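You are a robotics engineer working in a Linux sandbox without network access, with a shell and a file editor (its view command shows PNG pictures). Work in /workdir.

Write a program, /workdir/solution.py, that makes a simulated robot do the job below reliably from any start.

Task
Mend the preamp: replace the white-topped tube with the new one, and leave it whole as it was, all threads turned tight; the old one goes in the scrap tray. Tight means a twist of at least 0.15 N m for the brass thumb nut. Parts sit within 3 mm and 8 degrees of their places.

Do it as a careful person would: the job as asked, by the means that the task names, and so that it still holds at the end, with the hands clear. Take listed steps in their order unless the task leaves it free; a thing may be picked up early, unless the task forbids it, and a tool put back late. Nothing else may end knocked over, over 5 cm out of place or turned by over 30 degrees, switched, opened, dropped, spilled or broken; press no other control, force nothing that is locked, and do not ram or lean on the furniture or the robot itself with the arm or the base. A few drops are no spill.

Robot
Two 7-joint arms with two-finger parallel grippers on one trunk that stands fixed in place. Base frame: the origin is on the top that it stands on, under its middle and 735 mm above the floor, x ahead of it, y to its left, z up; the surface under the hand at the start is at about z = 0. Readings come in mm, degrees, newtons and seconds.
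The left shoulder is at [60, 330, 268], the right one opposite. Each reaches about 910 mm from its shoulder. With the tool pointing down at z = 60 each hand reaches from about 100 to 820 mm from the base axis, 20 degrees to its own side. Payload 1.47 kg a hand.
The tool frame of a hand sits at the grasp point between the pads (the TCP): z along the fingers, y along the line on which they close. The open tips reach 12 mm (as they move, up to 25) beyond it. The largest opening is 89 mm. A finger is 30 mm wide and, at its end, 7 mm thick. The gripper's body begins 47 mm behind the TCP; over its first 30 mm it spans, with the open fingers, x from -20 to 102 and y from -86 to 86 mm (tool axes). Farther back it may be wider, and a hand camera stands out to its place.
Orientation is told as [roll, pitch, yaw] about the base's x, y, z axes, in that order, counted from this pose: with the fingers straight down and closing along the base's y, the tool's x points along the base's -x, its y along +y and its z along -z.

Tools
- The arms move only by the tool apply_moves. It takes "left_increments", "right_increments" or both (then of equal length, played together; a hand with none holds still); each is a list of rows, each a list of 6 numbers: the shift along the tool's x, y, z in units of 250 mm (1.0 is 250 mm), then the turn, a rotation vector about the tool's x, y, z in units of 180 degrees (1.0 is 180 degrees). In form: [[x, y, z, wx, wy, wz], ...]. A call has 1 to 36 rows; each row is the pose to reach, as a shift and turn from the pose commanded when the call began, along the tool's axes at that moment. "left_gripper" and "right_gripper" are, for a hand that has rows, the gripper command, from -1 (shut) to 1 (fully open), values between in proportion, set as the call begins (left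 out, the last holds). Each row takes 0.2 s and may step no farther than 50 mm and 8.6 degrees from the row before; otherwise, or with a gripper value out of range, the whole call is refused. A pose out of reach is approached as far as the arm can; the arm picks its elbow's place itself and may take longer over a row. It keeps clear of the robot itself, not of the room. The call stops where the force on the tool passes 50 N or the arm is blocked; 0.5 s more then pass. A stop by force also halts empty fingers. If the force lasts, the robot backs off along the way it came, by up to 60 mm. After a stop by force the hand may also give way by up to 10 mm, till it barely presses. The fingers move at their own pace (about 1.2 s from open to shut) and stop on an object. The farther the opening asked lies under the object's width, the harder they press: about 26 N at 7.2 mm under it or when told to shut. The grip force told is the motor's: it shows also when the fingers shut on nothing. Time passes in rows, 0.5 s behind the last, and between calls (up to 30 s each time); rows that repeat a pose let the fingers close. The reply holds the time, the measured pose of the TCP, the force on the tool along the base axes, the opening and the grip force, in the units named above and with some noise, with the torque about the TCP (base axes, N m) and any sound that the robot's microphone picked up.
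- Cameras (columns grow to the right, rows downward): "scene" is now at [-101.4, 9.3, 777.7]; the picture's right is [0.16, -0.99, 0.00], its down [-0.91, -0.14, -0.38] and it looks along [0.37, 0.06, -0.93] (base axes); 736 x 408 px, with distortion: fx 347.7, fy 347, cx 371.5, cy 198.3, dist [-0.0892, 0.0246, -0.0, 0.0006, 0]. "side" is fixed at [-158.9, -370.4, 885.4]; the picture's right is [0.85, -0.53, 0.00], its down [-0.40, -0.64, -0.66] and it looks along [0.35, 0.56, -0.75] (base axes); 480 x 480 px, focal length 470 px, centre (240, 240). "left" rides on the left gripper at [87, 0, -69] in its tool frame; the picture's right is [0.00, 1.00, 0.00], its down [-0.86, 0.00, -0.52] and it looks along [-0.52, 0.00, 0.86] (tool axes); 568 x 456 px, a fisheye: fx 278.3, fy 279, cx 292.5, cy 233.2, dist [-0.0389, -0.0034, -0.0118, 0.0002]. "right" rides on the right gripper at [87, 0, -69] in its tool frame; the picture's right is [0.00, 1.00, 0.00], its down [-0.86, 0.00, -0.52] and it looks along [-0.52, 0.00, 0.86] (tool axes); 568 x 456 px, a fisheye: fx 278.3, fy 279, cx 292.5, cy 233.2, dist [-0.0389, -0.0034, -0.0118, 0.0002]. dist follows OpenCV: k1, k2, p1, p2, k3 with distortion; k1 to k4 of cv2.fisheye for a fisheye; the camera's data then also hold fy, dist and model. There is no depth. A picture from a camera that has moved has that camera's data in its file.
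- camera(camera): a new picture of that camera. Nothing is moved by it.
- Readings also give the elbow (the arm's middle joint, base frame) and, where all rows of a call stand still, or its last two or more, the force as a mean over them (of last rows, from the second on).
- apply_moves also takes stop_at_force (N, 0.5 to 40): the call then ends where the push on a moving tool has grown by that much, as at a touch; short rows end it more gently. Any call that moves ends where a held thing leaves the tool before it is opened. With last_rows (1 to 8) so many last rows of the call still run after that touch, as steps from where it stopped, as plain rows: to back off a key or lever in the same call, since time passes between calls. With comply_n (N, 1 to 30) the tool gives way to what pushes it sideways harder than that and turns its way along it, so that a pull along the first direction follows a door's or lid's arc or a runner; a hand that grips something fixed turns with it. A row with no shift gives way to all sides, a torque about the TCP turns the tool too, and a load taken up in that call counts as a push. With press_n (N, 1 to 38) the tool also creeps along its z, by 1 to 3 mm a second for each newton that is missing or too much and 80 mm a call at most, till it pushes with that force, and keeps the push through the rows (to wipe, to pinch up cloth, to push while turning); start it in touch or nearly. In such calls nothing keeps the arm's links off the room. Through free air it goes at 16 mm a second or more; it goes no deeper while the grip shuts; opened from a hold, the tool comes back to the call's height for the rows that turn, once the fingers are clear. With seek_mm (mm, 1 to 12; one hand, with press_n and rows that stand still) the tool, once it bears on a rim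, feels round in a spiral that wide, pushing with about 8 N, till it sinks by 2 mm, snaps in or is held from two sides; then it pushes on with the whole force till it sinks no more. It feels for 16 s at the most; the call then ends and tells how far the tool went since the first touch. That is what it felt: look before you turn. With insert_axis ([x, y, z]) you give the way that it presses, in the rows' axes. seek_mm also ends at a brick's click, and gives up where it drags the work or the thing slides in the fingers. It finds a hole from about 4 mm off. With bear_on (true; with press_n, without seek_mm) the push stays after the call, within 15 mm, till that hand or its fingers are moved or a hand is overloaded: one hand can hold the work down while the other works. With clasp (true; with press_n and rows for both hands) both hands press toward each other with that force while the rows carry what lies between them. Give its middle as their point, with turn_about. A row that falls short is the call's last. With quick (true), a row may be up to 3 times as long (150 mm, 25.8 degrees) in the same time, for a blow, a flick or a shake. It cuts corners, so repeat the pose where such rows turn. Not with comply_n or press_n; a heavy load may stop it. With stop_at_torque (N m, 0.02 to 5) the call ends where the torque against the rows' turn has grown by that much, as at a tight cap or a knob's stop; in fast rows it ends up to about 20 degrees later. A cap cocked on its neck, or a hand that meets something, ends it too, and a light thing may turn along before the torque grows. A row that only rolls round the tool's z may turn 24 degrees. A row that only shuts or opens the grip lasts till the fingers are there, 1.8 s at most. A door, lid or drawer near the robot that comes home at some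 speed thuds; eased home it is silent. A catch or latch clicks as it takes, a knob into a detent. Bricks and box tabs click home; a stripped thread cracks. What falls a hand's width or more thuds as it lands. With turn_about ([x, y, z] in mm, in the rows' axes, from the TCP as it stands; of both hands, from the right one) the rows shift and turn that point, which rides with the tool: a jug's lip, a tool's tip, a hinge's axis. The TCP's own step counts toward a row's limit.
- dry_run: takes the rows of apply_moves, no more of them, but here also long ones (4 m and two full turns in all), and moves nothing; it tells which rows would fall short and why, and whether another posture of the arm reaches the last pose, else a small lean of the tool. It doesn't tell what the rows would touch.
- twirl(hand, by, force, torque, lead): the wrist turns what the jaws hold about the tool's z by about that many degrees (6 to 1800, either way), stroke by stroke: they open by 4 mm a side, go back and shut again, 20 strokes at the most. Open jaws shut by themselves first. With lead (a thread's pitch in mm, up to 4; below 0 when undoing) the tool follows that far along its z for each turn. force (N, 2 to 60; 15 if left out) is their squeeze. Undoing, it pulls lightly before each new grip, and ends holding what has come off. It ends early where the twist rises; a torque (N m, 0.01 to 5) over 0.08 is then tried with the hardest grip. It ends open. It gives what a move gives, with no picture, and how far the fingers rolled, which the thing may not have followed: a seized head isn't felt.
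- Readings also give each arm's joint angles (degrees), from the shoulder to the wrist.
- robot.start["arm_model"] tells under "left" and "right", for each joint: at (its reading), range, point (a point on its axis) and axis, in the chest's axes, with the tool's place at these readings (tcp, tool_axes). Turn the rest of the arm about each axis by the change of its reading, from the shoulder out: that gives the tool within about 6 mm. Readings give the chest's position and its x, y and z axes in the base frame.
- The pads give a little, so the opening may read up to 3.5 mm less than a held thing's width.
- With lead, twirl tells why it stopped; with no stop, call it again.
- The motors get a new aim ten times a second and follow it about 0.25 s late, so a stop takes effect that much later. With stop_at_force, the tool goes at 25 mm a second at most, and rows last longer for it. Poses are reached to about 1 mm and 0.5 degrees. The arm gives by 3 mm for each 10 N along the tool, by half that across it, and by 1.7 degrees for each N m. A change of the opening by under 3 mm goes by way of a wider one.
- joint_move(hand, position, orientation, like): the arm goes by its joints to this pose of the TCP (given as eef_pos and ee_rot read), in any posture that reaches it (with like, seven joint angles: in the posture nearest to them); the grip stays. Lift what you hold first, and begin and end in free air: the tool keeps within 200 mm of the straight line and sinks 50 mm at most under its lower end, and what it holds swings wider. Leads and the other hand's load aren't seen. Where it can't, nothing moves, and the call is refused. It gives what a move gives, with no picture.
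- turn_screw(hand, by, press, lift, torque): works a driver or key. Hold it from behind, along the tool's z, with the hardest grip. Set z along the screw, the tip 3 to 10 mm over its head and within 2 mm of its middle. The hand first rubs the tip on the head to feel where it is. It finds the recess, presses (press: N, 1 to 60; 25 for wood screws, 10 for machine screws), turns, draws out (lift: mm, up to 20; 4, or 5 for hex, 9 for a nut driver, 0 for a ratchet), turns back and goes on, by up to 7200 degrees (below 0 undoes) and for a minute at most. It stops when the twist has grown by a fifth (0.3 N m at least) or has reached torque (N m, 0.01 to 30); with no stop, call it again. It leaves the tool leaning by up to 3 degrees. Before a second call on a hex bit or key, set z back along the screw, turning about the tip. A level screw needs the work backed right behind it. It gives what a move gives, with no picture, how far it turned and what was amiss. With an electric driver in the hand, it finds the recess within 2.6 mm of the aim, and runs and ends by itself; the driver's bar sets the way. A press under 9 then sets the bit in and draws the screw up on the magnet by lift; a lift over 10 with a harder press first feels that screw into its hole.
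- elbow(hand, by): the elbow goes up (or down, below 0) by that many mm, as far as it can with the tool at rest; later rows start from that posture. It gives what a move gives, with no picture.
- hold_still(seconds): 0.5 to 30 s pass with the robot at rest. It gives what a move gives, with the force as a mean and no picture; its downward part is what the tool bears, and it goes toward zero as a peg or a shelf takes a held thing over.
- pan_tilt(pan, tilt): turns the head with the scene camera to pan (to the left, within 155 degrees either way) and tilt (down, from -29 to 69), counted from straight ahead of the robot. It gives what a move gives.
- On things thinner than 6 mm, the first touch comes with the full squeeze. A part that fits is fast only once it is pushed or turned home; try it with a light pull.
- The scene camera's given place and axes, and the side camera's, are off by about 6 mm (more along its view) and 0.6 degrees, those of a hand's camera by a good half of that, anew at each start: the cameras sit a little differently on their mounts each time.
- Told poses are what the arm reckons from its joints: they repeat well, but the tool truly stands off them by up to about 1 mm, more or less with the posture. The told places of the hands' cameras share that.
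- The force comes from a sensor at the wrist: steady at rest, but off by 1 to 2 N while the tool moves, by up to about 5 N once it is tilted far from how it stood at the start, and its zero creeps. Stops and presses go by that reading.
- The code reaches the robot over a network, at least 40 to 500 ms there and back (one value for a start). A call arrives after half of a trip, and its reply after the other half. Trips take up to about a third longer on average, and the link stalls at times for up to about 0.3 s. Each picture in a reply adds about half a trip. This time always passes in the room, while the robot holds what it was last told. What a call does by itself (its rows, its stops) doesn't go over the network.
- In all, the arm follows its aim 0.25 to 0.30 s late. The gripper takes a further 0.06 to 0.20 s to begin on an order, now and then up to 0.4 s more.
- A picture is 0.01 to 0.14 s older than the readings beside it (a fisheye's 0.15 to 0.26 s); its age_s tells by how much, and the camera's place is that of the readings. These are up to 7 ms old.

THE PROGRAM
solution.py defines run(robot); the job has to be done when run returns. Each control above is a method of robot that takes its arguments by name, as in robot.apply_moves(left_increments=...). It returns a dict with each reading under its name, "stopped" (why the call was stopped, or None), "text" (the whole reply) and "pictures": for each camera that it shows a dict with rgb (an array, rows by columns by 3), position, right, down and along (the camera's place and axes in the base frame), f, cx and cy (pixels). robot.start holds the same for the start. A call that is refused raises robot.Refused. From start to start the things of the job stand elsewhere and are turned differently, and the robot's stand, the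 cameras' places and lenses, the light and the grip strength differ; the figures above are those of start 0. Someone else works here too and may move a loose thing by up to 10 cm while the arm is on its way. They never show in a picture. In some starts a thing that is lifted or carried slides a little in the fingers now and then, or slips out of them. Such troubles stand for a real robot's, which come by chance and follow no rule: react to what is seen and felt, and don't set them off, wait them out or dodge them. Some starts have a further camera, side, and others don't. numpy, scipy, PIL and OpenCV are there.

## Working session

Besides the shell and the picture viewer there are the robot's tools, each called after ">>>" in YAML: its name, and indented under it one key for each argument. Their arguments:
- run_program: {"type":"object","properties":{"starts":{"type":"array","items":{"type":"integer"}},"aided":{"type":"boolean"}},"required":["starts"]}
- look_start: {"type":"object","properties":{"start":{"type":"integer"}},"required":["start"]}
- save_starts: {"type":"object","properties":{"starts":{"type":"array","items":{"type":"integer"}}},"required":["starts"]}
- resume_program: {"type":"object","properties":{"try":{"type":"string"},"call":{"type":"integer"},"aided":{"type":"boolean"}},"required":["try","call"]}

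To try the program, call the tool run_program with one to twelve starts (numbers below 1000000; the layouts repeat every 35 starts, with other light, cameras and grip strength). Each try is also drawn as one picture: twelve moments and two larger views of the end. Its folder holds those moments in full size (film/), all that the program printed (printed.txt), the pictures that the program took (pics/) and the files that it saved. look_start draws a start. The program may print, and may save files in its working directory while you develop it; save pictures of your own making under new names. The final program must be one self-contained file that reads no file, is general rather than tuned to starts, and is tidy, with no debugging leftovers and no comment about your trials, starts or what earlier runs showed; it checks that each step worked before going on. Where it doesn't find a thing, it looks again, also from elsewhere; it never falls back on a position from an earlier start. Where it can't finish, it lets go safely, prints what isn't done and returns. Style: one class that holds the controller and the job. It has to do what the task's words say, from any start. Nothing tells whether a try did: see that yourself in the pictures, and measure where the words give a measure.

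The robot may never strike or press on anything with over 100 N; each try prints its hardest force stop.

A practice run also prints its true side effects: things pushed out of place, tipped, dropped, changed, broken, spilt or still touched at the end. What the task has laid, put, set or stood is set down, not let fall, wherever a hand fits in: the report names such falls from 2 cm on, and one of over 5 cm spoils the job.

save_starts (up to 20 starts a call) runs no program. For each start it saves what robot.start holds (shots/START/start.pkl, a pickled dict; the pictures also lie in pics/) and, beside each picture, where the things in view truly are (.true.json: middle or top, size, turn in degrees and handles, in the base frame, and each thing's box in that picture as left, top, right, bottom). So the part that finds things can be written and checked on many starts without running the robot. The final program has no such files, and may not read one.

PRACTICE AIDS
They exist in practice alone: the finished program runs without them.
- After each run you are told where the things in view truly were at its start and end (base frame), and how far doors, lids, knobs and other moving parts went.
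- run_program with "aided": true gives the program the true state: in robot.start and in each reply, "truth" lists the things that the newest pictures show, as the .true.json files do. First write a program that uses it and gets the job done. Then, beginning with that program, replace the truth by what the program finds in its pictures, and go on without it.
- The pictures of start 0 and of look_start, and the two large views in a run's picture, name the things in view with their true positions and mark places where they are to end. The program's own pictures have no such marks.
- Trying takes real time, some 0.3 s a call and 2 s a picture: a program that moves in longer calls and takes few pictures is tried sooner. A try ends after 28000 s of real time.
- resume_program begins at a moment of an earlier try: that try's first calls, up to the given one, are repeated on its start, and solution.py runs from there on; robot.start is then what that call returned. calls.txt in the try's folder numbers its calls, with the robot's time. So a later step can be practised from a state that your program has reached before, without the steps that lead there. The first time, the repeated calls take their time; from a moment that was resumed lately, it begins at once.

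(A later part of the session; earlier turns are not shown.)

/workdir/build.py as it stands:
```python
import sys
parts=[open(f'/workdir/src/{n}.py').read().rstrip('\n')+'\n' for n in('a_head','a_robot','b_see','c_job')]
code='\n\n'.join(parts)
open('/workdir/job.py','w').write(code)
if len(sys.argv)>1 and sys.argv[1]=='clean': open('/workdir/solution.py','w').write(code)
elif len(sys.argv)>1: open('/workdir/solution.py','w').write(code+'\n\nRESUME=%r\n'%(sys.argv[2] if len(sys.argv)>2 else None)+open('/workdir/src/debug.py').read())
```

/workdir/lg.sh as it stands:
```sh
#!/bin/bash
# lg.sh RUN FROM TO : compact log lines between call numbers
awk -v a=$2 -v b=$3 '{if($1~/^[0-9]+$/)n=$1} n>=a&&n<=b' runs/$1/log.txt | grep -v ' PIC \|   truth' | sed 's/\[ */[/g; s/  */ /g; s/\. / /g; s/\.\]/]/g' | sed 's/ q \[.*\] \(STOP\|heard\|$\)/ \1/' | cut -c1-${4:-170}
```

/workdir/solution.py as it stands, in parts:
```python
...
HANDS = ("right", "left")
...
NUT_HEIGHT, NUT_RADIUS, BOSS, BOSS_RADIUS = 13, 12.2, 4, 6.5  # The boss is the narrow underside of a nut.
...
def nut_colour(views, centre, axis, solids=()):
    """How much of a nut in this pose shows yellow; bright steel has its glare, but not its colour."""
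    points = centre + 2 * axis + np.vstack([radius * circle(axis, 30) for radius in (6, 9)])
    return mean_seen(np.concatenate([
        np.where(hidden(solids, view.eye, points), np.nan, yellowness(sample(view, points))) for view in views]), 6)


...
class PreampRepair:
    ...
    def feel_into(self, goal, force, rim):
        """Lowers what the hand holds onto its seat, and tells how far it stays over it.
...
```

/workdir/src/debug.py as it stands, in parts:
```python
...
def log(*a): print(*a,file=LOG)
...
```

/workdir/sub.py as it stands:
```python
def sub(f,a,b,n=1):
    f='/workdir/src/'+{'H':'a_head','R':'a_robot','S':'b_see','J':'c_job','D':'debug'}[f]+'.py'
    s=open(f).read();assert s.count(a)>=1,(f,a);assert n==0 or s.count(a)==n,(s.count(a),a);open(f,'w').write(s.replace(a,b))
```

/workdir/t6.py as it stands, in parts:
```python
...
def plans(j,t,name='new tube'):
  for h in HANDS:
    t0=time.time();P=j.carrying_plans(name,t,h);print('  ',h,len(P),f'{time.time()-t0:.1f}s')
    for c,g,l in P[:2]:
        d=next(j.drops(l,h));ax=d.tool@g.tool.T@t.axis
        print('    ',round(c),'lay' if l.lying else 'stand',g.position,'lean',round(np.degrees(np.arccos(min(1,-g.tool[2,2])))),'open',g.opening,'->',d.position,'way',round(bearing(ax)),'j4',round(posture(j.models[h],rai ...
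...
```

```bash
cd /workdir && ./lg.sh 044_start88 345 400 230 | tail -42; for s in 82 83 84 85 86 87 89 90 91 92 93; do grep -h "press_n': 22" -A3 runs/044_start$s/log.txt | sed 's/ q \[.*\]//; s/  */ /g' | cut -c1-150 | grep -v PIC | tail -4 | awk -v s=$s '{print s, $0}'; done | head -24
```

```text
349 t710 r 13 [261.2 -320.4 231.5] [-0 0 -45] F [0.5 0.5 0.1] Mz 0.0 w 88.8 
350 t711 r 1 [261.1 -320.3 231.3] [-0 0 -45] F [0.5 0.8 -0.1] Mz 0.01 w 88.8 
353 t717 r 22 [316.4 -285 141 ] [0 -0 -180] F [0.7 0.6 0.3] Mz 0.01 w 88.8 
354 t718 r 1 [316.4 -284.9 141.1] [0 -0 -180] F [0.6 0.6 0.4] Mz 0.01 w 88.8 
 = spot_tube {centre=[224.07, -284.85, 41.0] axis=[0.0, 0.0, 1.0] tilt=0.0 score=0.3}
## fit the new tube after call 355 05:47:37 preamp [193.9 149.1 0.7]
357 t727 r 21 [263.7 -151.5 146.6] [-0 0 75] F [0.7 0.5 0.7] Mz 0.01 w 88.8 
358 t728 r 1 [263.2 -151.5 145.9] [-0 0 75] F [0.4 0.4 0.5] Mz 0.01 w 88.8 
361 t733 r 22 [329.7 6.3 148.2] [-0 0 -127] F [0.2 0.6 0.2] Mz 0.01 w 88.8 
362 t734 r 2 [331.6 14 146 ] [-0 0 -120] F [0.2 0.7 0.6] Mz 0.01 w 88.8 
363 t735 r 1 [331.6 13.8 146 ] [-0 0 -120] F [0.6 0.7 0.6] Mz 0.01 w 88.8 
366 t739 r 13 [209 -19.7 146 ] [0 0 -30] F [0.5 0.4 0.5] Mz 0.01 w 88.8 
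367 t740 r 1 [209 -19.6 146 ] [0 0 -30] F [0.5 0.4 0.5] Mz 0.01 w 88.8 
 = spot_tube {centre=[286.74, -64.13, 46.0] axis=[0.0, 0.0, 1.0] tilt=0.0 score=0.32}
 = mark_bearing -66.94
370 t744 r 1 {'gripper': 0.01} [209 -19.6 146 ] [0 0 -30] F [0.5 0.7 -0.1] Mz 0.0 w 45.3 
371 t749 r 22 [283.7 -61.3 144.5] [0 0 165] F [0.6 0.7 0 ] Mz 0.0 w 45.3 
372 t750 r 2 [286.3 -63.7 144.4] [0 0 158] F [0.6 0.6 0.3] Mz 0.01 w 45.3 
373 t751 r 1 [286.5 -63.8 144.4] [0 0 158] F [0.7 0.5 0.2] Mz 0.01 w 45.3 
 = fit_tube [285.13, -63.83, 46.0] 0.28
375 t755 r 15 {'stop_at_force': 8} [286.9 -64.5 73.6] [0 -0 158] F [0.8 0.7 -0.3] Mz 0.01 w 45.3 
376 t756 r 1 {'gripper': -1.0} [287.1 -64.3 73.7] [0 -0 158] F [0.8 0.5 0.4] Mz 0.01 w 26.7 
377 t760 r 15 {'stop_at_force': 9} [286.8 -64.6 144 ] [0 -0 158] F [0.4 0.4 0 ] Mz -0.01 w 26.7 
 nuts []
379 t766 r 22 [271.7 -4.5 225.2] [0 -0 -125] F [0.7 0.4 0 ] Mz 0.01 w 26.7 
380 t771 r 22 [240 60.7 225.4] [0 0 -40] F [0.4 0.3 -0.6] Mz 0.01 w 26.7 
381 t776 r 22 [194.2 123.9 219.6] [0 0 46] F [0.7 0.7 -0.1] Mz 0.0 w 26.7 
382 t777 r 2 [194.7 123.1 204.9] [0 0 46] F [0.4 0.8 0.3] Mz 0.01 w 26.7 
383 t782 r 19 {'stop_at_force': 5} [193.9 123.8 115.6] [0 -0 46] F [0.9 2.4 -0.3] Mz 0.01 w 26.7 STOP stopped in row 19 (right hand): the force on the tool changed by as much as was asked; the commanded pose now 
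384 t800 r 10 {'press_n': 22, 'seek_mm': 4} [191.4 121.7 107.6] [0 0 44] F [-0.6 -0.3 8.5] Mz 0.0 w 26.7 
385 t802 r 10 {'press_n': 1.5} [191.3 121.7 107.6] [0 0 44] F [0.5 0.9 3.4] Mz -0.02 w 26.7 
386 t804 r 2 {'stop_at_force': 5} [191.9 121.9 107.7] [0 0 46] F [-0.2 0.6 -0.3] Mz 0.0 w 26.7 STOP stopped in row 2 (right hand): the force on the tool changed by as much as was asked; the commanded pose now l
387 t815 r 10 {'press_n': 22, 'seek_mm': 4} [193.3 121.8 105.2] [1 1 44] F [0.5 0.6 0.2] Mz 0.0 w 26.7 STOP stopped in row 10 (right hand): it sank and bears again, or is held from two sides; the commanded pose is now heard: snap
388 t816 r 7 {'stop_at_force': 3} [193.3 121.8 105.2] [1 1 44] F [0.5 0.7 -0.1] Mz -0.03 w 26.7 STOP stopped in row 3 (right hand): the force on the tool changed by as much as was asked; the commanded pose now l
389 t817 r 1 [193.3 121.8 105.2] [1 1 44] F [0.6 0.8 0.1] Mz -0.01 w 26.7 
390 t818 r 1 {'gripper': -0.13} [193.3 121.8 105.2] [1 1 44] F [0.5 0.7 -0.1] Mz 0.01 w 38.7 
391 t820 r 5 [192.9 121.9 175 ] [1 1 44] F [0.5 0.2 0 ] Mz 0.01 w 38.7 
393 t822 r 1 {'gripper': 1.0} [192.8 122 175.8] [1 1 44] F [0.5 0.2 -0.3] Mz 0.0 w 88.8 
394 t824 r 8 [174.3 148.9 223 ] [0 0 -0] F [0.8 0 0.3] Mz 0.0 w 88.8 
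395 t825 r 1 [174.4 148.8 223 ] [0 0 0] F [0.7 0.4 0 ] Mz 0.0 w 88.8 
398 t828 r 14 [194 169.2 223.2] [0 0 -90] F [0.4 0 0.2] Mz 0.01 w 88.8 
399 t829 r 1 [194 169.1 223.3] [0 0 -90] F [0.6 0.2 0.5] Mz 0.02 w 88.8 
82 337 t668 r 10 {'press_n': 22, 'seek_mm': 4} [195.1 123.9 107.2] [ -0. -0. -53.] F [-0.8 -0.5 0.8] Mz 0.01 w 26.7 STOP stopped in row 10 (right hand): 
82 338 t669 r 7 {'stop_at_force': 3} [195.1 123.9 107.2] [ -0. -0. -53.] F [-0.7 -0.3 -0.2] Mz 0.02 w 26.7 STOP stopped in row 3 (right hand): the force 
82 339 t670 r 1 [195.1 123.9 107.2] [ -0. -0. -53.] F [-0.5 0. 0.1] Mz 0.01 w 26.7 
82 340 t671 r 1 {'gripper': -0.13} [195.1 123.9 107.2] [ -0. -0. -53.] F [-0.6 0. 0.2] Mz 0.0 w 38.8 
83 338 t685 r 10 {'press_n': 22} [244.4 174.5 104.5] [ 0. -0. -52.] F [ -2. -10. 21.6] Mz 0.01 w 26.8 heard: snap
83 339 t688 r 10 {'press_n': 1.5} [244.5 174. 104.6] [ 0. -0. -52.] F [-0.4 1.6 1.7] Mz 0.02 w 26.8 
83 340 t689 r 7 {'stop_at_force': 3} [244.7 173.9 104.6] [ 0. 0. -52.] F [-0.4 0.2 0.3] Mz 0.0 w 26.8 STOP stopped in row 4 (right hand): the force on th
83 341 t690 r 1 [244.7 173.8 104.6] [ 0. 0. -52.] F [-0.4 1.9 -0.8] Mz 0.0 w 26.8 
84 373 t694 r 10 {'press_n': 22, 'seek_mm': 4} [244.7 174.3 105.2] [ 0. -1. -52.] F [ 0.2 -0.4 0.4] Mz -0.03 w 26.9 STOP stopped in row 10 (right hand): 
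84 374 t695 r 7 {'stop_at_force': 3} [244.7 174.3 105.2] [ 0. -1. -52.] F [-0.5 -0.2 -0.1] Mz -0.01 w 26.9 STOP stopped in row 3 (right hand): the force 
84 375 t696 r 1 [244.7 174.3 105.2] [ 0. -1. -52.] F [-0.3 -0.2 0. ] Mz -0.01 w 26.9 
84 376 t697 r 1 {'gripper': -0.13} [244.7 174.3 105.2] [ 0. -1. -52.] F [ 0. -0.2 0.1] Mz -0.02 w 38.9 
85 347 t701 r 10 {'press_n': 22} [245.9 174.3 105.7] [ 0. -0. -52.] F [-0.7 -9.5 19.9] Mz 0.07 w 26.7 heard: snap
85 348 t703 r 10 {'press_n': 1.5} [245.9 174. 105.7] [ 0. -0. -52.] F [0.8 0.6 0. ] Mz 0.02 w 26.7 
85 349 t705 r 7 {'stop_at_force': 3} [245.9 174. 105.7] [ 0. 0. -52.] F [ 0.2 0.2 -0.7] Mz 0.02 w 26.7 STOP stopped in row 4 (right hand): the force on t
85 350 t706 r 1 [245.9 174. 105.7] [ 0. 0. -52.] F [ 0.2 0.4 -0.4] Mz 0.02 w 26.7 
86 348 t723 r 10 {'press_n': 22, 'seek_mm': 4} [245.5 174.2 105.4] [ -1. -1. -52.] F [-0.2 0.4 0.2] Mz -0.03 w 26.8 STOP stopped in row 10 (right hand): 
86 349 t725 r 7 {'stop_at_force': 3} [245.6 174.2 105.4] [ -1. -1. -52.] F [-0.2 0.4 -0.3] Mz -0.03 w 26.8 STOP stopped in row 4 (right hand): the force 
86 350 t726 r 1 [245.6 174.2 105.4] [ -1. -1. -52.] F [0. 0.7 0.1] Mz -0.01 w 26.8 
86 351 t727 r 1 {'gripper': -0.13} [245.6 174.2 105.3] [ -1. -1. -52.] F [0.1 0.7 0.3] Mz -0.02 w 38.8 
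87 338 t739 r 10 {'press_n': 22, 'seek_mm': 4} [245.9 173.3 105.2] [ -0. -0. -51.] F [0.4 0. 1.3] Mz 0.05 w 26.8 STOP stopped in row 10 (right hand): it 
87 339 t741 r 7 {'stop_at_force': 3} [245.9 173.3 105.2] [ -0. -0. -51.] F [ 0.5 -0.4 0.2] Mz 0.01 w 26.8 STOP stopped in row 3 (right hand): the force o
87 340 t742 r 1 [245.9 173.4 105.2] [ -0. -0. -51.] F [0.3 0. 0.5] Mz 0.02 w 26.8 
87 341 t743 r 1 {'gripper': -0.13} [245.9 173.4 105.2] [ -0. -0. -51.] F [0.8 0.1 0.3] Mz 0.01 w 38.9 
```

```bash
cd /workdir && python3 - <<'E'
import glob,re,collections,numpy as np
d=collections.defaultdict(list)
for f in sorted(glob.glob('runs/04[34]*/log.txt')+glob.glob('runs/03[89]*/log.txt')):
    ph=None
    for l in open(f):
        if l.startswith('##'): ph=l[3:].split(' after')[0].replace('left ','').replace('right ','')
        m=re.match(r'   = (\w+) (.*)',l)
        if m:
            s=re.search(r'score=([-\d.]+)',m[2]) or re.search(r'([-\d.]+)$',m[2].strip())
            d[ph,m[1]].append(float(s[1]) if s else np.nan)
for k,v in d.items():
    v=np.array(v);o=np.sort(v[np.isfinite(v)]);print(k,len(v),'none',np.isnan(v).sum(),o[:4],np.median(o) if len(o) else '')
E
```

```text
('find the preamp and the tray', 'caged_preamp') 48 none 0 [1.10000002 1.63999999 1.64999998 1.67999995] 2.6049998998641968
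('find the preamp and the tray', 'fit_nut') 766 none 0 [0.24 0.3  0.32 0.33] 0.61
('find the preamp and the tray', 'fit_place') 48 none 0 [0.19 0.19 0.19 0.19] 0.21
('find the preamp and the tray', 'spot_tray') 48 none 0 [0.52 0.54 0.54 0.55] 0.685
('find the preamp and the tray', 'spot_tube') 48 none 1 [0.27 0.27 0.28 0.28] 0.34
('stand the new tube ready', 'spot_tube') 117 none 1 [0.26 0.26 0.28 0.28] 0.35
('stand the new tube ready', 'fit_tube') 58 none 0 [0.18 0.26 0.26 0.26] 0.3
('take off the nut', 'fit_nut') 96 none 0 [0.64 0.64 0.65 0.65] 0.75
('take off the cage', 'fit_place') 48 none 0 [0.5  0.5  0.52 0.53] 0.58
('put the old tube in the tray', 'fit_place') 48 none 0 [0.62 0.62 0.62 0.63] 0.725
('put the old tube in the tray', 'whiteness') 96 none 0 [-1.16 -1.09 -1.09 -1.08] -0.35
('put the old tube in the tray', 'fit_tube') 48 none 0 [0.18 0.18 0.18 0.18] 0.2
('put the old tube in the tray', 'spot_tray') 53 none 0 [0.45 0.52 0.52 0.54] 0.59
('put the old tube in the tray', 'spot_tube') 48 none 0 [0.3 0.3 0.3 0.3] 0.33
('fit the new tube', 'spot_tube') 53 none 0 [0.28 0.28 0.29 0.29] 0.33
('fit the new tube', 'mark_bearing') 122 none 11 [-179.54 -179.5  -179.47 -179.43] 42.9
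('fit the new tube', 'fit_tube') 111 none 0 [0.19 0.19 0.2  0.2 ] 0.27
('fit the new tube', 'fit_place') 63 none 0 [0.62 0.63 0.63 0.63] 0.74
('put the cage back', 'spot_cage') 52 none 2 [0.91 0.91 0.94 0.94] 1.1349999999999998
('put the cage back', 'climb') 26 none 0 [0.43 0.51 0.51 0.54] 0.715
('put the cage back', 'fit_place') 48 none 0 [0.49 0.5  0.51 0.51] 0.56
('tighten the nut', 'spot_nut') 124 none 4 [0.51 0.55 0.6  0.62] 0.93
('tighten the nut', 'climb') 103 none 0 [-0.18  0.63  0.67  0.68] 0.77
('tighten the nut', 'fit_nut') 190 none 0 [0.65 0.65 0.66 0.66] 0.77
('try both nuts again', 'fit_nut') 98 none 0 [0.65 0.65 0.66 0.66] 0.75
('put the cage back', 'fit_cage_top') 73 none 0 [0.54 0.56 0.56 0.56] 0.63
('take off the nut', 'spot_nut') 5 none 1 [0.47 0.58 0.61 0.86] 0.595
('lay the nuts ready', 'spot_nut') 1 none 0 [0.65] 0.65
('tighten the nut', 'fit_place') 14 none 0 [0.53 0.53 0.54 0.54] 0.565
('tighten the nut', 'spot_cage') 9 none 0 [0.78 1.   1.01 1.02] 1.05
('tighten the nut', 'fit_cage_top') 15 none 0 [0.6 0.6 0.6 0.6] 0.62
('take off the nut', 'climb') 2 none 0 [0.25 0.82] 0.5349999999999999
```

```bash
cd /workdir && python3 - <<'E'
from sub import sub
sub('S','middle, size, turn = cv2.minAreaRect','middle, _, turn = cv2.minAreaRect')
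sub('J','def feel_into(self, goal, force, rim):','def feel_into(self, goal, force, ledge):')
sub('J','Where it comes to stand on a rim, higher than that, the hand feels for the way in.','Where it comes to stand higher than the ledge, the hand feels for the way in.')
sub('J','if height > rim else','if height > ledge else')
sub('J','''for rim_height in (8, 2):''','for ledge in (8, 2):')
sub('J','self.feel_into(goal, 22, rim_height)','self.feel_into(goal, 22, ledge)')
sub('S','''        boss = -along * (narrow > 0) * (BOSS * np.sqrt(1 - facing ** 2) - (wide - narrow) * np.abs(facing)).clip(0)
''','''        showing = BOSS * np.sqrt(1 - facing ** 2) - (wide - narrow) * np.abs(facing)
        boss = -along * (narrow > 0) * showing.clip(0)
''')
sub('S','''    return max((fit for fit in fits if fit.score > 0.26 and nut_colour(views, fit.centre, fit.axis, solids) > 0.42),
               key=lambda fit: fit.score, default=None)
''','''    fits = [fit for fit in fits if fit.score > 0.26 and nut_colour(views, fit.centre, fit.axis, solids) > 0.42]
    return max(fits, key=lambda fit: fit.score, default=None)
''')
sub('J','''        for hand in sorted(filter(plans.get, HANDS), key=lambda hand: plans[hand][0][0] - 10 * (hand == self.hand)):
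''','''        costs = {hand: plans[hand][0][0] - 10 * (hand == self.hand) for hand in HANDS if plans[hand]}
        for hand in sorted(costs, key=costs.get):
''')
E
python3 build.py clean && python3 -c "
import ast;s=open('solution.py').read();ast.parse(s);print(max(map(len,s.split('\n'))),len(s.split('\n')))"; grep -n 'open(\|pickle\|truth' solution.py; cp -r src src_bak045
```

```text
116 1731
```

>>> run_program:
  starts: [129,130,131,132,133,134,135,136,137,138,139,140]

```text
start 129: the program ran to its end; ended at 1683 s after 813 calls; force stops 0; side effects: none; picture: runs/045_start129/film.png
truly, at the start (base frame, mm): tube cage middle [245.0, 200.0, 81.0], turned -90.0 degrees; tube middle [245.0, 226.0, 77.0], turned -90.0 degrees; tube middle [155.0, 404.0, 14.0], turned 51.0 degrees; brass thumb nut middle [245.0, 268.0, 129.0], turned -90.0 degrees; brass thumb nut middle [245.0, 132.0, 129.0], turned -90.0 degrees; white-topped tube middle [245.0, 174.0, 77.0], turned -90.0 degrees; scrap tray top [201.0, -217.0, 4.0], turned -83.0 degrees; tube preamp middle [269.0, 200.0, 72.0], turned -90.0 degrees; preamp leaflet middle [520.0, 222.0, 133.0], turned -101.0 degrees; preamp board middle [275.0, 200.0, 12.0], turned -90.0 degrees; teal band t-shirt middle [455.0, 622.0, 36.0], its own corners (two of the hem, then the upper outer ends) [[376.0, 622.0, 2.0], [448.0, 633.0, 2.0], [502.0, 529.0, 1.0], [400.0, 705.0, 1.0]], the middle of its top edge [537.0, 609.0, 5.0], 19% lying open
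truly, at the end (base frame, mm): tube cage middle [246.0, 200.0, 81.0], turned -90.0 degrees; tube middle [246.0, 227.0, 77.0], turned -90.0 degrees; tube middle [246.0, 175.0, 77.0], turned -89.0 degrees; brass thumb nut middle [246.0, 269.0, 129.0], turned -16.0 degrees; brass thumb nut middle [246.0, 133.0, 129.0], turned 149.0 degrees; white-topped tube middle [202.0, -212.0, 41.0], turned -90.0 degrees; scrap tray top [201.0, -217.0, 4.0], turned -83.0 degrees; orange band t-shirt middle [445.0, -222.0, 36.0], its own corners (two of the hem, then the upper outer ends) [[524.0, -223.0, 2.0], [452.0, -233.0, 2.0], [398.0, -130.0, 1.0], [500.0, -305.0, 1.0]], the middle of its top edge [363.0, -209.0, 5.0], 19% lying open; preamp leaflet middle [520.0, 222.0, 133.0], turned -101.0 degrees; tube preamp middle [270.0, 201.0, 72.0], turned -90.0 degrees; scrap tray middle [201.0, -217.0, 14.0], turned -83.0 degrees; preamp board middle [275.0, 200.0, 12.0], turned -90.0 degrees
Trying to stand the new tube ready: the fingers found no room round the new tube
Trying to tighten the right nut: the right nut slipped out
The preamp is mended.

start 130: the program ran to its end; ended at 1204 s after 677 calls; force stops 0; side effects: none; picture: runs/045_start130/film.png
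truly, at the start (base frame, mm): tube cage middle [245.0, 200.0, 81.0], turned -90.0 degrees; tube middle [245.0, 226.0, 77.0], turned -90.0 degrees; tube middle [134.0, 228.0, 37.0], turned 77.0 degrees; brass thumb nut middle [245.0, 268.0, 129.0], turned -90.0 degrees; brass thumb nut middle [245.0, 132.0, 129.0], turned -90.0 degrees; white-topped tube middle [245.0, 174.0, 77.0], turned -90.0 degrees; scrap tray top [245.0, -218.0, 4.0], turned -94.0 degrees; preamp leaflet middle [510.0, 142.0, 133.0], turned -89.0 degrees; tube preamp middle [269.0, 200.0, 72.0], turned -90.0 degrees; teal band t-shirt middle [455.0, 622.0, 36.0], its own corners (two of the hem, then the upper outer ends) [[376.0, 622.0, 2.0], [448.0, 633.0, 2.0], [502.0, 529.0, 1.0], [400.0, 705.0, 1.0]], the middle of its top edge [537.0, 609.0, 5.0], 19% lying open; preamp board middle [275.0, 200.0, 12.0], turned -90.0 degrees; orange band t-shirt middle [445.0, -222.0, 36.0], its own corners (two of the hem, then the upper outer ends) [[524.0, -223.0, 2.0], [452.0, -233.0, 2.0], [398.0, -130.0, 1.0], [500.0, -305.0, 1.0]], the middle of its top edge [363.0, -209.0, 5.0], 19% lying open
truly, at the end (base frame, mm): tube cage middle [244.0, 199.0, 81.0], turned -90.0 degrees; tube middle [245.0, 226.0, 77.0], turned -90.0 degrees; tube middle [246.0, 174.0, 77.0], turned -92.0 degrees; brass thumb nut middle [245.0, 268.0, 129.0], turned 127.0 degrees; brass thumb nut middle [245.0, 132.0, 129.0], turned -134.0 degrees; white-topped tube middle [249.0, -214.0, 41.0], turned -95.0 degrees; scrap tray top [245.0, -218.0, 4.0], turned -94.0 degrees; preamp leaflet middle [510.0, 142.0, 133.0], turned -89.0 degrees; orange band t-shirt middle [445.0, -222.0, 36.0], its own corners (two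 of the hem, then the upper outer ends) [[524.0, -223.0, 2.0], [452.0, -233.0, 2.0], [398.0, -130.0, 1.0], [500.0, -305.0, 1.0]], the middle of its top edge [363.0, -209.0, 5.0], 19% lying open; tube preamp middle [269.0, 200.0, 72.0], turned -90.0 degrees; scrap tray middle [245.0, -218.0, 14.0], turned -94.0 degrees; preamp board middle [275.0, 200.0, 12.0], turned -90.0 degrees
The preamp is mended.

start 131: the program ran to its end; ended at 1365 s after 735 calls; force stops 0; side effects: none; picture: runs/045_start131/film.png
truly, at the start (base frame, mm): tube cage middle [245.0, 200.0, 81.0], turned -90.0 degrees; tube middle [245.0, 226.0, 77.0], turned -90.0 degrees; tube middle [272.0, 362.0, 46.0], turned 32.0 degrees; brass thumb nut middle [245.0, 268.0, 129.0], turned -90.0 degrees; brass thumb nut middle [245.0, 132.0, 129.0], turned -90.0 degrees; white-topped tube middle [245.0, 174.0, 77.0], turned -90.0 degrees; scrap tray top [280.0, -194.0, 4.0], turned -105.0 degrees; preamp leaflet middle [512.0, 179.0, 133.0], turned -88.0 degrees; tube preamp middle [269.0, 200.0, 72.0], turned -90.0 degrees; preamp board middle [275.0, 200.0, 12.0], turned -90.0 degrees; teal band t-shirt middle [455.0, 622.0, 36.0], its own corners (two of the hem, then the upper outer ends) [[376.0, 622.0, 2.0], [448.0, 633.0, 2.0], [502.0, 529.0, 1.0], [400.0, 705.0, 1.0]], the middle of its top edge [537.0, 609.0, 5.0], 19% lying open; scrap tray middle [280.0, -194.0, 14.0], turned -105.0 degrees
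truly, at the end (base frame, mm): tube cage middle [243.0, 201.0, 81.0], turned -90.0 degrees; tube middle [244.0, 227.0, 77.0], turned -90.0 degrees; tube middle [243.0, 175.0, 77.0], turned -88.0 degrees; brass thumb nut middle [244.0, 269.0, 129.0], turned 125.0 degrees; brass thumb nut middle [244.0, 133.0, 129.0], turned -126.0 degrees; white-topped tube middle [280.0, -188.0, 41.0], turned -94.0 degrees; scrap tray top [280.0, -194.0, 4.0], turned -105.0 degrees; preamp leaflet middle [512.0, 179.0, 133.0], turned -88.0 degrees; orange band t-shirt middle [445.0, -222.0, 36.0], its own corners (two of the hem, then the upper outer ends) [[524.0, -223.0, 2.0], [452.0, -233.0, 2.0], [398.0, -130.0, 1.0], [500.0, -305.0, 1.0]], the middle of its top edge [363.0, -209.0, 5.0], 19% lying open; scrap tray middle [280.0, -194.0, 14.0], turned -105.0 degrees; tube preamp middle [268.0, 201.0, 72.0], turned -90.0 degrees; preamp board middle [275.0, 200.0, 12.0], turned -90.0 degrees
Trying to tighten the left nut: the left nut slipped out
Trying to tighten the left nut: the left nut slipped out
The preamp is mended.

start 132: the program ran to its end; ended at 1377 s after 689 calls; force stops 0; side effects: none; picture: runs/045_start132/film.png
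truly, at the start (base frame, mm): tube cage middle [245.0, 200.0, 81.0], turned -90.0 degrees; tube middle [245.0, 226.0, 77.0], turned -90.0 degrees; tube middle [283.0, 438.0, 46.0], turned 42.0 degrees; brass thumb nut middle [245.0, 268.0, 129.0], turned -90.0 degrees; brass thumb nut middle [245.0, 132.0, 129.0], turned -90.0 degrees; white-topped tube middle [245.0, 174.0, 77.0], turned -90.0 degrees; scrap tray top [259.0, -215.0, 4.0], turned -78.0 degrees; teal band t-shirt middle [455.0, 622.0, 36.0], its own corners (two of the hem, then the upper outer ends) [[376.0, 622.0, 2.0], [448.0, 633.0, 2.0], [502.0, 529.0, 1.0], [400.0, 705.0, 1.0]], the middle of its top edge [537.0, 609.0, 5.0], 19% lying open; preamp leaflet middle [494.0, 110.0, 133.0], turned -87.0 degrees; tube preamp middle [269.0, 200.0, 72.0], turned -90.0 degrees; preamp board middle [275.0, 200.0, 12.0], turned -90.0 degrees
truly, at the end (base frame, mm): tube cage middle [245.0, 200.0, 81.0], turned -90.0 degrees; tube middle [246.0, 226.0, 77.0], turned -90.0 degrees; tube middle [246.0, 174.0, 77.0], turned -90.0 degrees; brass thumb nut middle [246.0, 268.0, 129.0], turned -47.0 degrees; brass thumb nut middle [246.0, 132.0, 129.0], turned -132.0 degrees; white-topped tube middle [258.0, -209.0, 41.0], turned -90.0 degrees; scrap tray top [259.0, -215.0, 4.0], turned -78.0 degrees; preamp leaflet middle [494.0, 110.0, 133.0], turned -87.0 degrees; orange band t-shirt middle [445.0, -222.0, 36.0], its own corners (two of the hem, then the upper outer ends) [[524.0, -222.0, 2.0], [452.0, -233.0, 2.0], [398.0, -129.0, 1.0], [500.0, -305.0, 1.0]], the middle of its top edge [363.0, -209.0, 5.0], 19% lying open; scrap tray middle [259.0, -215.0, 14.0], turned -78.0 degrees; tube preamp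 middle [270.0, 200.0, 72.0], turned -90.0 degrees; preamp board middle [275.0, 200.0, 12.0], turned -90.0 degrees
The preamp is mended.

start 133: the program ran to its end; ended at 1386 s after 699 calls; force stops 0; side effects: none; picture: runs/045_start133/film.png
truly, at the start (base frame, mm): tube cage middle [245.0, 200.0, 81.0], turned -90.0 degrees; tube middle [245.0, 226.0, 77.0], turned -90.0 degrees; tube middle [267.0, 415.0, 46.0], turned 148.0 degrees; brass thumb nut middle [245.0, 268.0, 129.0], turned -90.0 degrees; brass thumb nut middle [245.0, 132.0, 129.0], turned -90.0 degrees; white-topped tube middle [245.0, 174.0, 77.0], turned -90.0 degrees; scrap tray top [278.0, -228.0, 4.0], turned -98.0 degrees; teal band t-shirt middle [455.0, 622.0, 36.0], its own corners (two of the hem, then the upper outer ends) [[376.0, 622.0, 2.0], [448.0, 633.0, 2.0], [502.0, 529.0, 1.0], [400.0, 705.0, 1.0]], the middle of its top edge [537.0, 609.0, 5.0], 19% lying open; preamp leaflet middle [505.0, 210.0, 133.0], turned -89.0 degrees; tube preamp middle [269.0, 200.0, 72.0], turned -90.0 degrees; preamp board middle [275.0, 200.0, 12.0], turned -90.0 degrees
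truly, at the end (base frame, mm): tube cage middle [244.0, 200.0, 81.0], turned -90.0 degrees; tube middle [245.0, 227.0, 77.0], turned -90.0 degrees; tube middle [244.0, 175.0, 77.0], turned -93.0 degrees; brass thumb nut middle [245.0, 269.0, 129.0], turned -55.0 degrees; brass thumb nut middle [245.0, 133.0, 129.0], turned -124.0 degrees; white-topped tube middle [279.0, -223.0, 41.0], turned -92.0 degrees; scrap tray top [278.0, -228.0, 4.0], turned -98.0 degrees; orange band t-shirt middle [445.0, -222.0, 36.0], its own corners (two of the hem, then the upper outer ends) [[524.0, -223.0, 2.0], [452.0, -233.0, 2.0], [398.0, -130.0, 1.0], [500.0, -305.0, 1.0]], the middle of its top edge [363.0, -209.0, 5.0], 19% lying open; preamp leaflet middle [505.0, 210.0, 133.0], turned -89.0 degrees; scrap tray middle [278.0, -228.0, 14.0], turned -98.0 degrees; tube preamp middle [269.0, 201.0, 72.0], turned -90.0 degrees; preamp board middle [275.0, 200.0, 12.0], turned -90.0 degrees
Trying to tighten the left nut: the left nut slipped out
The preamp is mended.

start 134: the program ran to its end; ended at 1691 s after 751 calls; force stops 0; side effects: none; picture: runs/045_start134/film.png
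truly, at the start (base frame, mm): tube cage middle [245.0, 200.0, 81.0], turned -90.0 degrees; tube middle [245.0, 226.0, 77.0], turned -90.0 degrees; tube middle [341.0, 331.0, 36.0], turned -31.0 degrees; brass thumb nut middle [245.0, 268.0, 129.0], turned -90.0 degrees; brass thumb nut middle [245.0, 132.0, 129.0], turned -90.0 degrees; white-topped tube middle [245.0, 174.0, 77.0], turned -90.0 degrees; scrap tray top [222.0, -244.0, 4.0], turned -68.0 degrees; preamp leaflet middle [556.0, 114.0, 133.0], turned -78.0 degrees; orange band t-shirt middle [445.0, -222.0, 36.0], its own corners (two of the hem, then the upper outer ends) [[524.0, -223.0, 2.0], [452.0, -233.0, 2.0], [398.0, -130.0, 1.0], [500.0, -305.0, 1.0]], the middle of its top edge [363.0, -209.0, 5.0], 19% lying open; tube preamp middle [269.0, 200.0, 72.0], turned -90.0 degrees; preamp board middle [275.0, 200.0, 12.0], turned -90.0 degrees
truly, at the end (base frame, mm): tube cage middle [245.0, 201.0, 81.0], turned -90.0 degrees; tube middle [245.0, 228.0, 77.0], turned -90.0 degrees; tube middle [246.0, 175.0, 77.0], turned -94.0 degrees; brass thumb nut middle [245.0, 270.0, 129.0], turned -52.0 degrees; brass thumb nut middle [245.0, 134.0, 129.0], turned 141.0 degrees; white-topped tube middle [225.0, -248.0, 41.0], turned -90.0 degrees; scrap tray top [222.0, -244.0, 4.0], turned -68.0 degrees; preamp leaflet middle [556.0, 114.0, 133.0], turned -78.0 degrees; orange band t-shirt middle [445.0, -222.0, 36.0], its own corners (two of the hem, then the upper outer ends) [[524.0, -223.0, 2.0], [452.0, -233.0, 2.0], [398.0, -130.0, 1.0], [500.0, -305.0, 1.0]], the middle of its top edge [363.0, -209.0, 5.0], 19% lying open; tube preamp middle [269.0, 201.0, 72.0], turned -90.0 degrees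; preamp board middle [275.0, 201.0, 12.0], turned -90.0 degrees; scrap tray middle [222.0, -244.0, 14.0], turned -68.0 degrees
Trying to tighten the right nut: the fingers missed the right nut
The preamp is mended.

start 135: the program ran to its end; ended at 1228 s after 642 calls; force stops 0; side effects: none; picture: runs/045_start135/film.png
truly, at the start (base frame, mm): tube cage middle [245.0, 200.0, 81.0], turned -90.0 degrees; tube middle [245.0, 226.0, 77.0], turned -90.0 degrees; tube middle [136.0, 195.0, 37.0], turned 152.0 degrees; brass thumb nut middle [245.0, 268.0, 129.0], turned -90.0 degrees; brass thumb nut middle [245.0, 132.0, 129.0], turned -90.0 degrees; white-topped tube middle [245.0, 174.0, 77.0], turned -90.0 degrees; scrap tray top [254.0, -242.0, 4.0], turned -101.0 degrees; preamp leaflet middle [536.0, 123.0, 133.0], turned -86.0 degrees; teal band t-shirt middle [455.0, 622.0, 36.0], its own corners (two of the hem, then the upper outer ends) [[376.0, 622.0, 2.0], [448.0, 633.0, 2.0], [502.0, 529.0, 1.0], [400.0, 705.0, 1.0]], the middle of its top edge [537.0, 609.0, 5.0], 19% lying open; tube preamp middle [269.0, 200.0, 72.0], turned -90.0 degrees; orange band t-shirt middle [445.0, -222.0, 36.0], its own corners (two of the hem, then the upper outer ends) [[524.0, -223.0, 2.0], [452.0, -233.0, 2.0], [398.0, -130.0, 1.0], [500.0, -305.0, 1.0]], the middle of its top edge [363.0, -209.0, 5.0], 19% lying open; preamp board middle [275.0, 200.0, 12.0], turned -90.0 degrees
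truly, at the end (base frame, mm): tube cage middle [244.0, 201.0, 81.0], turned -90.0 degrees; tube middle [245.0, 227.0, 77.0], turned -90.0 degrees; tube middle [246.0, 175.0, 77.0], turned -91.0 degrees; brass thumb nut middle [245.0, 269.0, 129.0], turned 126.0 degrees; brass thumb nut middle [245.0, 133.0, 129.0], turned -123.0 degrees; white-topped tube middle [255.0, -242.0, 41.0], turned -90.0 degrees; scrap tray top [254.0, -242.0, 4.0], turned -101.0 degrees; preamp leaflet middle [536.0, 123.0, 133.0], turned -86.0 degrees; orange band t-shirt middle [445.0, -222.0, 36.0], its own corners (two of the hem, then the upper outer ends) [[524.0, -223.0, 2.0], [452.0, -233.0, 2.0], [398.0, -130.0, 1.0], [500.0, -305.0, 1.0]], the middle of its top edge [363.0, -209.0, 5.0], 19% lying open; tube preamp middle [269.0, 201.0, 72.0], turned -90.0 degrees; scrap tray middle [254.0, -242.0, 14.0], turned -101.0 degrees; preamp board middle [275.0, 200.0, 12.0], turned -90.0 degrees
The preamp is mended.

start 136: the program ran to its end; ended at 1510 s after 788 calls; force stops 0; side effects: none; picture: runs/045_start136/film.png
truly, at the start (base frame, mm): tube cage middle [245.0, 200.0, 81.0], turned -90.0 degrees; tube middle [245.0, 226.0, 77.0], turned -90.0 degrees; tube middle [314.0, 334.0, 46.0], turned 84.0 degrees; brass thumb nut middle [245.0, 268.0, 129.0], turned -90.0 degrees; brass thumb nut middle [245.0, 132.0, 129.0], turned -90.0 degrees; white-topped tube middle [245.0, 174.0, 77.0], turned -90.0 degrees; scrap tray top [233.0, -245.0, 4.0], turned -105.0 degrees; preamp leaflet middle [535.0, 161.0, 133.0], turned -85.0 degrees; teal band t-shirt middle [455.0, 622.0, 36.0], its own corners (two of the hem, then the upper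 outer ends) [[376.0, 622.0, 2.0], [448.0, 633.0, 2.0], [502.0, 529.0, 1.0], [400.0, 705.0, 1.0]], the middle of its top edge [537.0, 609.0, 5.0], 19% lying open; tube preamp middle [269.0, 200.0, 72.0], turned -90.0 degrees; preamp board middle [275.0, 200.0, 12.0], turned -90.0 degrees; orange band t-shirt middle [445.0, -222.0, 36.0], its own corners (two of the hem, then the upper outer ends) [[524.0, -223.0, 2.0], [452.0, -233.0, 2.0], [398.0, -130.0, 1.0], [500.0, -305.0, 1.0]], the middle of its top edge [363.0, -209.0, 5.0], 19% lying open
truly, at the end (base frame, mm): tube cage middle [243.0, 199.0, 81.0], turned -90.0 degrees; tube middle [244.0, 226.0, 77.0], turned -90.0 degrees; tube middle [244.0, 174.0, 77.0], turned -89.0 degrees; brass thumb nut middle [244.0, 268.0, 129.0], turned 83.0 degrees; brass thumb nut middle [244.0, 132.0, 129.0], turned -126.0 degrees; white-topped tube middle [233.0, -238.0, 41.0], turned -90.0 degrees; scrap tray top [233.0, -245.0, 4.0], turned -105.0 degrees; preamp leaflet middle [535.0, 161.0, 133.0], turned -85.0 degrees; orange band t-shirt middle [445.0, -222.0, 36.0], its own corners (two of the hem, then the upper outer ends) [[524.0, -223.0, 2.0], [452.0, -233.0, 2.0], [398.0, -130.0, 1.0], [500.0, -305.0, 1.0]], the middle of its top edge [363.0, -209.0, 5.0], 19% lying open; tube preamp middle [268.0, 200.0, 72.0], turned -90.0 degrees; scrap tray middle [233.0, -245.0, 14.0], turned -105.0 degrees; preamp board middle [275.0, 200.0, 12.0], turned -90.0 degrees
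Trying to tighten the left nut: the left nut slipped out
Trying to tighten the left nut: the left nut slipped out
The preamp is mended.

start 137: the program ran to its end; ended at 1290 s after 664 calls; force stops 0; side effects: none; picture: runs/045_start137/film.png
truly, at the start (base frame, mm): tube cage middle [245.0, 200.0, 81.0], turned -90.0 degrees; tube middle [245.0, 226.0, 77.0], turned -90.0 degrees; tube middle [281.0, 451.0, 37.0], turned -77.0 degrees; brass thumb nut middle [245.0, 268.0, 129.0], turned -90.0 degrees; brass thumb nut middle [245.0, 132.0, 129.0], turned -90.0 degrees; white-topped tube middle [245.0, 174.0, 77.0], turned -90.0 degrees; scrap tray top [200.0, -239.0, 4.0], turned -109.0 degrees; preamp leaflet middle [554.0, 138.0, 133.0], turned -99.0 degrees; tube preamp middle [269.0, 200.0, 72.0], turned -90.0 degrees; preamp board middle [275.0, 200.0, 12.0], turned -90.0 degrees; orange band t-shirt middle [445.0, -222.0, 36.0], its own corners (two of the hem, then the upper outer ends) [[524.0, -223.0, 2.0], [452.0, -233.0, 2.0], [398.0, -130.0, 1.0], [500.0, -305.0, 1.0]], the middle of its top edge [363.0, -209.0, 5.0], 19% lying open
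truly, at the end (base frame, mm): tube cage middle [245.0, 200.0, 81.0], turned -90.0 degrees; tube middle [245.0, 227.0, 77.0], turned -90.0 degrees; tube middle [245.0, 175.0, 77.0], turned -91.0 degrees; brass thumb nut middle [245.0, 269.0, 129.0], turned 127.0 degrees; brass thumb nut middle [245.0, 133.0, 129.0], turned -124.0 degrees; white-topped tube middle [201.0, -239.0, 41.0], turned -90.0 degrees; scrap tray top [200.0, -239.0, 4.0], turned -109.0 degrees; preamp leaflet middle [554.0, 138.0, 133.0], turned -99.0 degrees; orange band t-shirt middle [445.0, -222.0, 36.0], its own corners (two of the hem, then the upper outer ends) [[524.0, -223.0, 2.0], [452.0, -233.0, 2.0], [398.0, -130.0, 1.0], [500.0, -305.0, 1.0]], the middle of its top edge [363.0, -209.0, 5.0], 19% lying open; tube preamp middle [269.0, 201.0, 72.0], turned -90.0 degrees; preamp board middle [275.0, 200.0, 12.0], turned -90.0 degrees; scrap tray middle [200.0, -239.0, 14.0], turned -109.0 degrees
The preamp is mended.

start 138: the program ran to its end; ended at 1262 s after 687 calls; force stops 0; side effects: none; picture: runs/045_start138/film.png
truly, at the start (base frame, mm): tube cage middle [245.0, 200.0, 81.0], turned -90.0 degrees; tube middle [245.0, 226.0, 77.0], turned -90.0 degrees; tube middle [273.0, 395.0, 46.0], turned 76.0 degrees; brass thumb nut middle [245.0, 268.0, 129.0], turned -90.0 degrees; brass thumb nut middle [245.0, 132.0, 129.0], turned -90.0 degrees; white-topped tube middle [245.0, 174.0, 77.0], turned -90.0 degrees; scrap tray top [268.0, -232.0, 4.0], turned -103.0 degrees; preamp leaflet middle [504.0, 210.0, 133.0], turned -96.0 degrees; teal band t-shirt middle [455.0, 622.0, 36.0], its own corners (two of the hem, then the upper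 outer ends) [[376.0, 622.0, 2.0], [448.0, 633.0, 2.0], [502.0, 529.0, 1.0], [400.0, 705.0, 1.0]], the middle of its top edge [537.0, 609.0, 5.0], 19% lying open; orange band t-shirt middle [445.0, -222.0, 36.0], its own corners (two of the hem, then the upper outer ends) [[524.0, -223.0, 2.0], [452.0, -233.0, 2.0], [398.0, -130.0, 1.0], [500.0, -305.0, 1.0]], the middle of its top edge [363.0, -209.0, 5.0], 19% lying open; tube preamp middle [269.0, 200.0, 72.0], turned -90.0 degrees; preamp board middle [275.0, 200.0, 12.0], turned -90.0 degrees
truly, at the end (base frame, mm): tube cage middle [245.0, 200.0, 81.0], turned -91.0 degrees; tube middle [244.0, 226.0, 77.0], turned -90.0 degrees; tube middle [245.0, 174.0, 77.0], turned -90.0 degrees; brass thumb nut middle [244.0, 268.0, 129.0], turned 125.0 degrees; brass thumb nut middle [244.0, 132.0, 129.0], turned -129.0 degrees; white-topped tube middle [268.0, -231.0, 41.0], turned -90.0 degrees; scrap tray top [268.0, -232.0, 4.0], turned -103.0 degrees; orange band t-shirt middle [445.0, -222.0, 36.0], its own corners (two of the hem, then the upper outer ends) [[524.0, -223.0, 2.0], [452.0, -233.0, 2.0], [398.0, -130.0, 1.0], [500.0, -305.0, 1.0]], the middle of its top edge [363.0, -209.0, 5.0], 19% lying open; preamp leaflet middle [504.0, 210.0, 133.0], turned -96.0 degrees; tube preamp middle [268.0, 200.0, 72.0], turned -90.0 degrees; scrap tray middle [268.0, -232.0, 14.0], turned -103.0 degrees; preamp board middle [275.0, 200.0, 12.0], turned -90.0 degrees
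The preamp is mended.

start 139: the program ran to its end; ended at 1253 s after 673 calls; force stops 0; side effects: none; picture: runs/045_start139/film.png
truly, at the start (base frame, mm): tube cage middle [245.0, 200.0, 81.0], turned -90.0 degrees; tube middle [245.0, 226.0, 77.0], turned -90.0 degrees; tube middle [212.0, 40.0, 46.0], turned 74.0 degrees; brass thumb nut middle [245.0, 268.0, 129.0], turned -90.0 degrees; brass thumb nut middle [245.0, 132.0, 129.0], turned -90.0 degrees; white-topped tube middle [245.0, 174.0, 77.0], turned -90.0 degrees; scrap tray top [214.0, -244.0, 4.0], turned -73.0 degrees; teal band t-shirt middle [455.0, 622.0, 36.0], its own corners (two of the hem, then the upper outer ends) [[376.0, 622.0, 2.0], [448.0, 633.0, 2.0], [502.0, 529.0, 1.0], [400.0, 705.0, 1.0]], the middle of its top edge [537.0, 609.0, 5.0], 19% lying open; preamp leaflet middle [506.0, 239.0, 133.0], turned -89.0 degrees; orange band t-shirt middle [445.0, -222.0, 36.0], its own corners (two of the hem, then the upper outer ends) [[524.0, -223.0, 2.0], [452.0, -233.0, 2.0], [398.0, -130.0, 1.0], [500.0, -305.0, 1.0]], the middle of its top edge [363.0, -209.0, 5.0], 19% lying open; tube preamp middle [269.0, 200.0, 72.0], turned -90.0 degrees
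truly, at the end (base frame, mm): tube cage middle [246.0, 200.0, 81.0], turned -90.0 degrees; tube middle [245.0, 227.0, 77.0], turned -90.0 degrees; tube middle [245.0, 175.0, 77.0], turned -89.0 degrees; brass thumb nut middle [245.0, 269.0, 129.0], turned -47.0 degrees; brass thumb nut middle [245.0, 133.0, 129.0], turned -146.0 degrees; white-topped tube middle [215.0, -239.0, 41.0], turned -90.0 degrees; scrap tray top [214.0, -244.0, 4.0], turned -73.0 degrees; orange band t-shirt middle [445.0, -222.0, 36.0], its own corners (two of the hem, then the upper outer ends) [[524.0, -223.0, 2.0], [452.0, -233.0, 2.0], [398.0, -130.0, 1.0], [500.0, -305.0, 1.0]], the middle of its top edge [363.0, -209.0, 5.0], 19% lying open; preamp leaflet middle [506.0, 239.0, 133.0], turned -89.0 degrees; tube preamp middle [269.0, 201.0, 72.0], turned -90.0 degrees; preamp board middle [275.0, 200.0, 12.0], turned -90.0 degrees; scrap tray middle [214.0, -244.0, 14.0], turned -73.0 degrees
The preamp is mended.

start 140: the program ran to its end; ended at 1528 s after 819 calls; force stops 0; side effects: none; picture: runs/045_start140/film.png
truly, at the start (base frame, mm): tube cage middle [195.0, 150.0, 81.0], turned -90.0 degrees; tube middle [87.0, 220.0, 37.0], turned 159.0 degrees; brass thumb nut middle [195.0, 218.0, 129.0], turned -90.0 degrees; brass thumb nut middle [195.0, 82.0, 129.0], turned -90.0 degrees; white-topped tube middle [195.0, 124.0, 77.0], turned -90.0 degrees; scrap tray top [229.0, -220.0, 4.0], turned -89.0 degrees; preamp leaflet middle [511.0, 132.0, 133.0], turned -94.0 degrees; tube preamp middle [219.0, 150.0, 72.0], turned -90.0 degrees; preamp board middle [225.0, 150.0, 12.0], turned -90.0 degrees; teal band t-shirt middle [405.0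, 572.0, 36.0], its own corners (two of the hem, then the upper outer ends) [[326.0, 572.0, 2.0], [398.0, 583.0, 2.0], [452.0, 479.0, 1.0], [350.0, 655.0, 1.0]], the middle of its top edge [487.0, 559.0, 5.0], 19% lying open; orange band t-shirt middle [395.0, -272.0, 36.0], its own corners (two of the hem, then the upper outer ends) [[474.0, -273.0, 2.0], [402.0, -283.0, 2.0], [348.0, -180.0, 1.0], [450.0, -355.0, 1.0]], the middle of its top edge [313.0, -259.0, 5.0], 19% lying open; scrap tray middle [229.0, -220.0, 14.0], turned -89.0 degrees
truly, at the end (base frame, mm): tube cage middle [195.0, 150.0, 81.0], turned -90.0 degrees; tube middle [196.0, 176.0, 77.0], turned -90.0 degrees; tube middle [196.0, 124.0, 77.0], turned -92.0 degrees; brass thumb nut middle [196.0, 218.0, 129.0], turned -25.0 degrees; brass thumb nut middle [196.0, 82.0, 129.0], turned -146.0 degrees; white-topped tube middle [230.0, -216.0, 41.0], turned -90.0 degrees; scrap tray top [229.0, -220.0, 4.0], turned -89.0 degrees; preamp leaflet middle [511.0, 132.0, 133.0], turned -94.0 degrees; tube preamp middle [220.0, 150.0, 72.0], turned -90.0 degrees; orange band t-shirt middle [395.0, -272.0, 36.0], its own corners (two of the hem, then the upper outer ends) [[474.0, -273.0, 2.0], [402.0, -283.0, 2.0], [348.0, -180.0, 1.0], [450.0, -355.0, 1.0]], the middle of its top edge [313.0, -259.0, 5.0], 19% lying open; scrap tray middle [229.0, -220.0, 14.0], turned -89.0 degrees; preamp board middle [225.0, 150.0, 12.0], turned -90.0 degrees
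Trying to tighten the left nut: the left nut slipped out
The preamp is mended.
```

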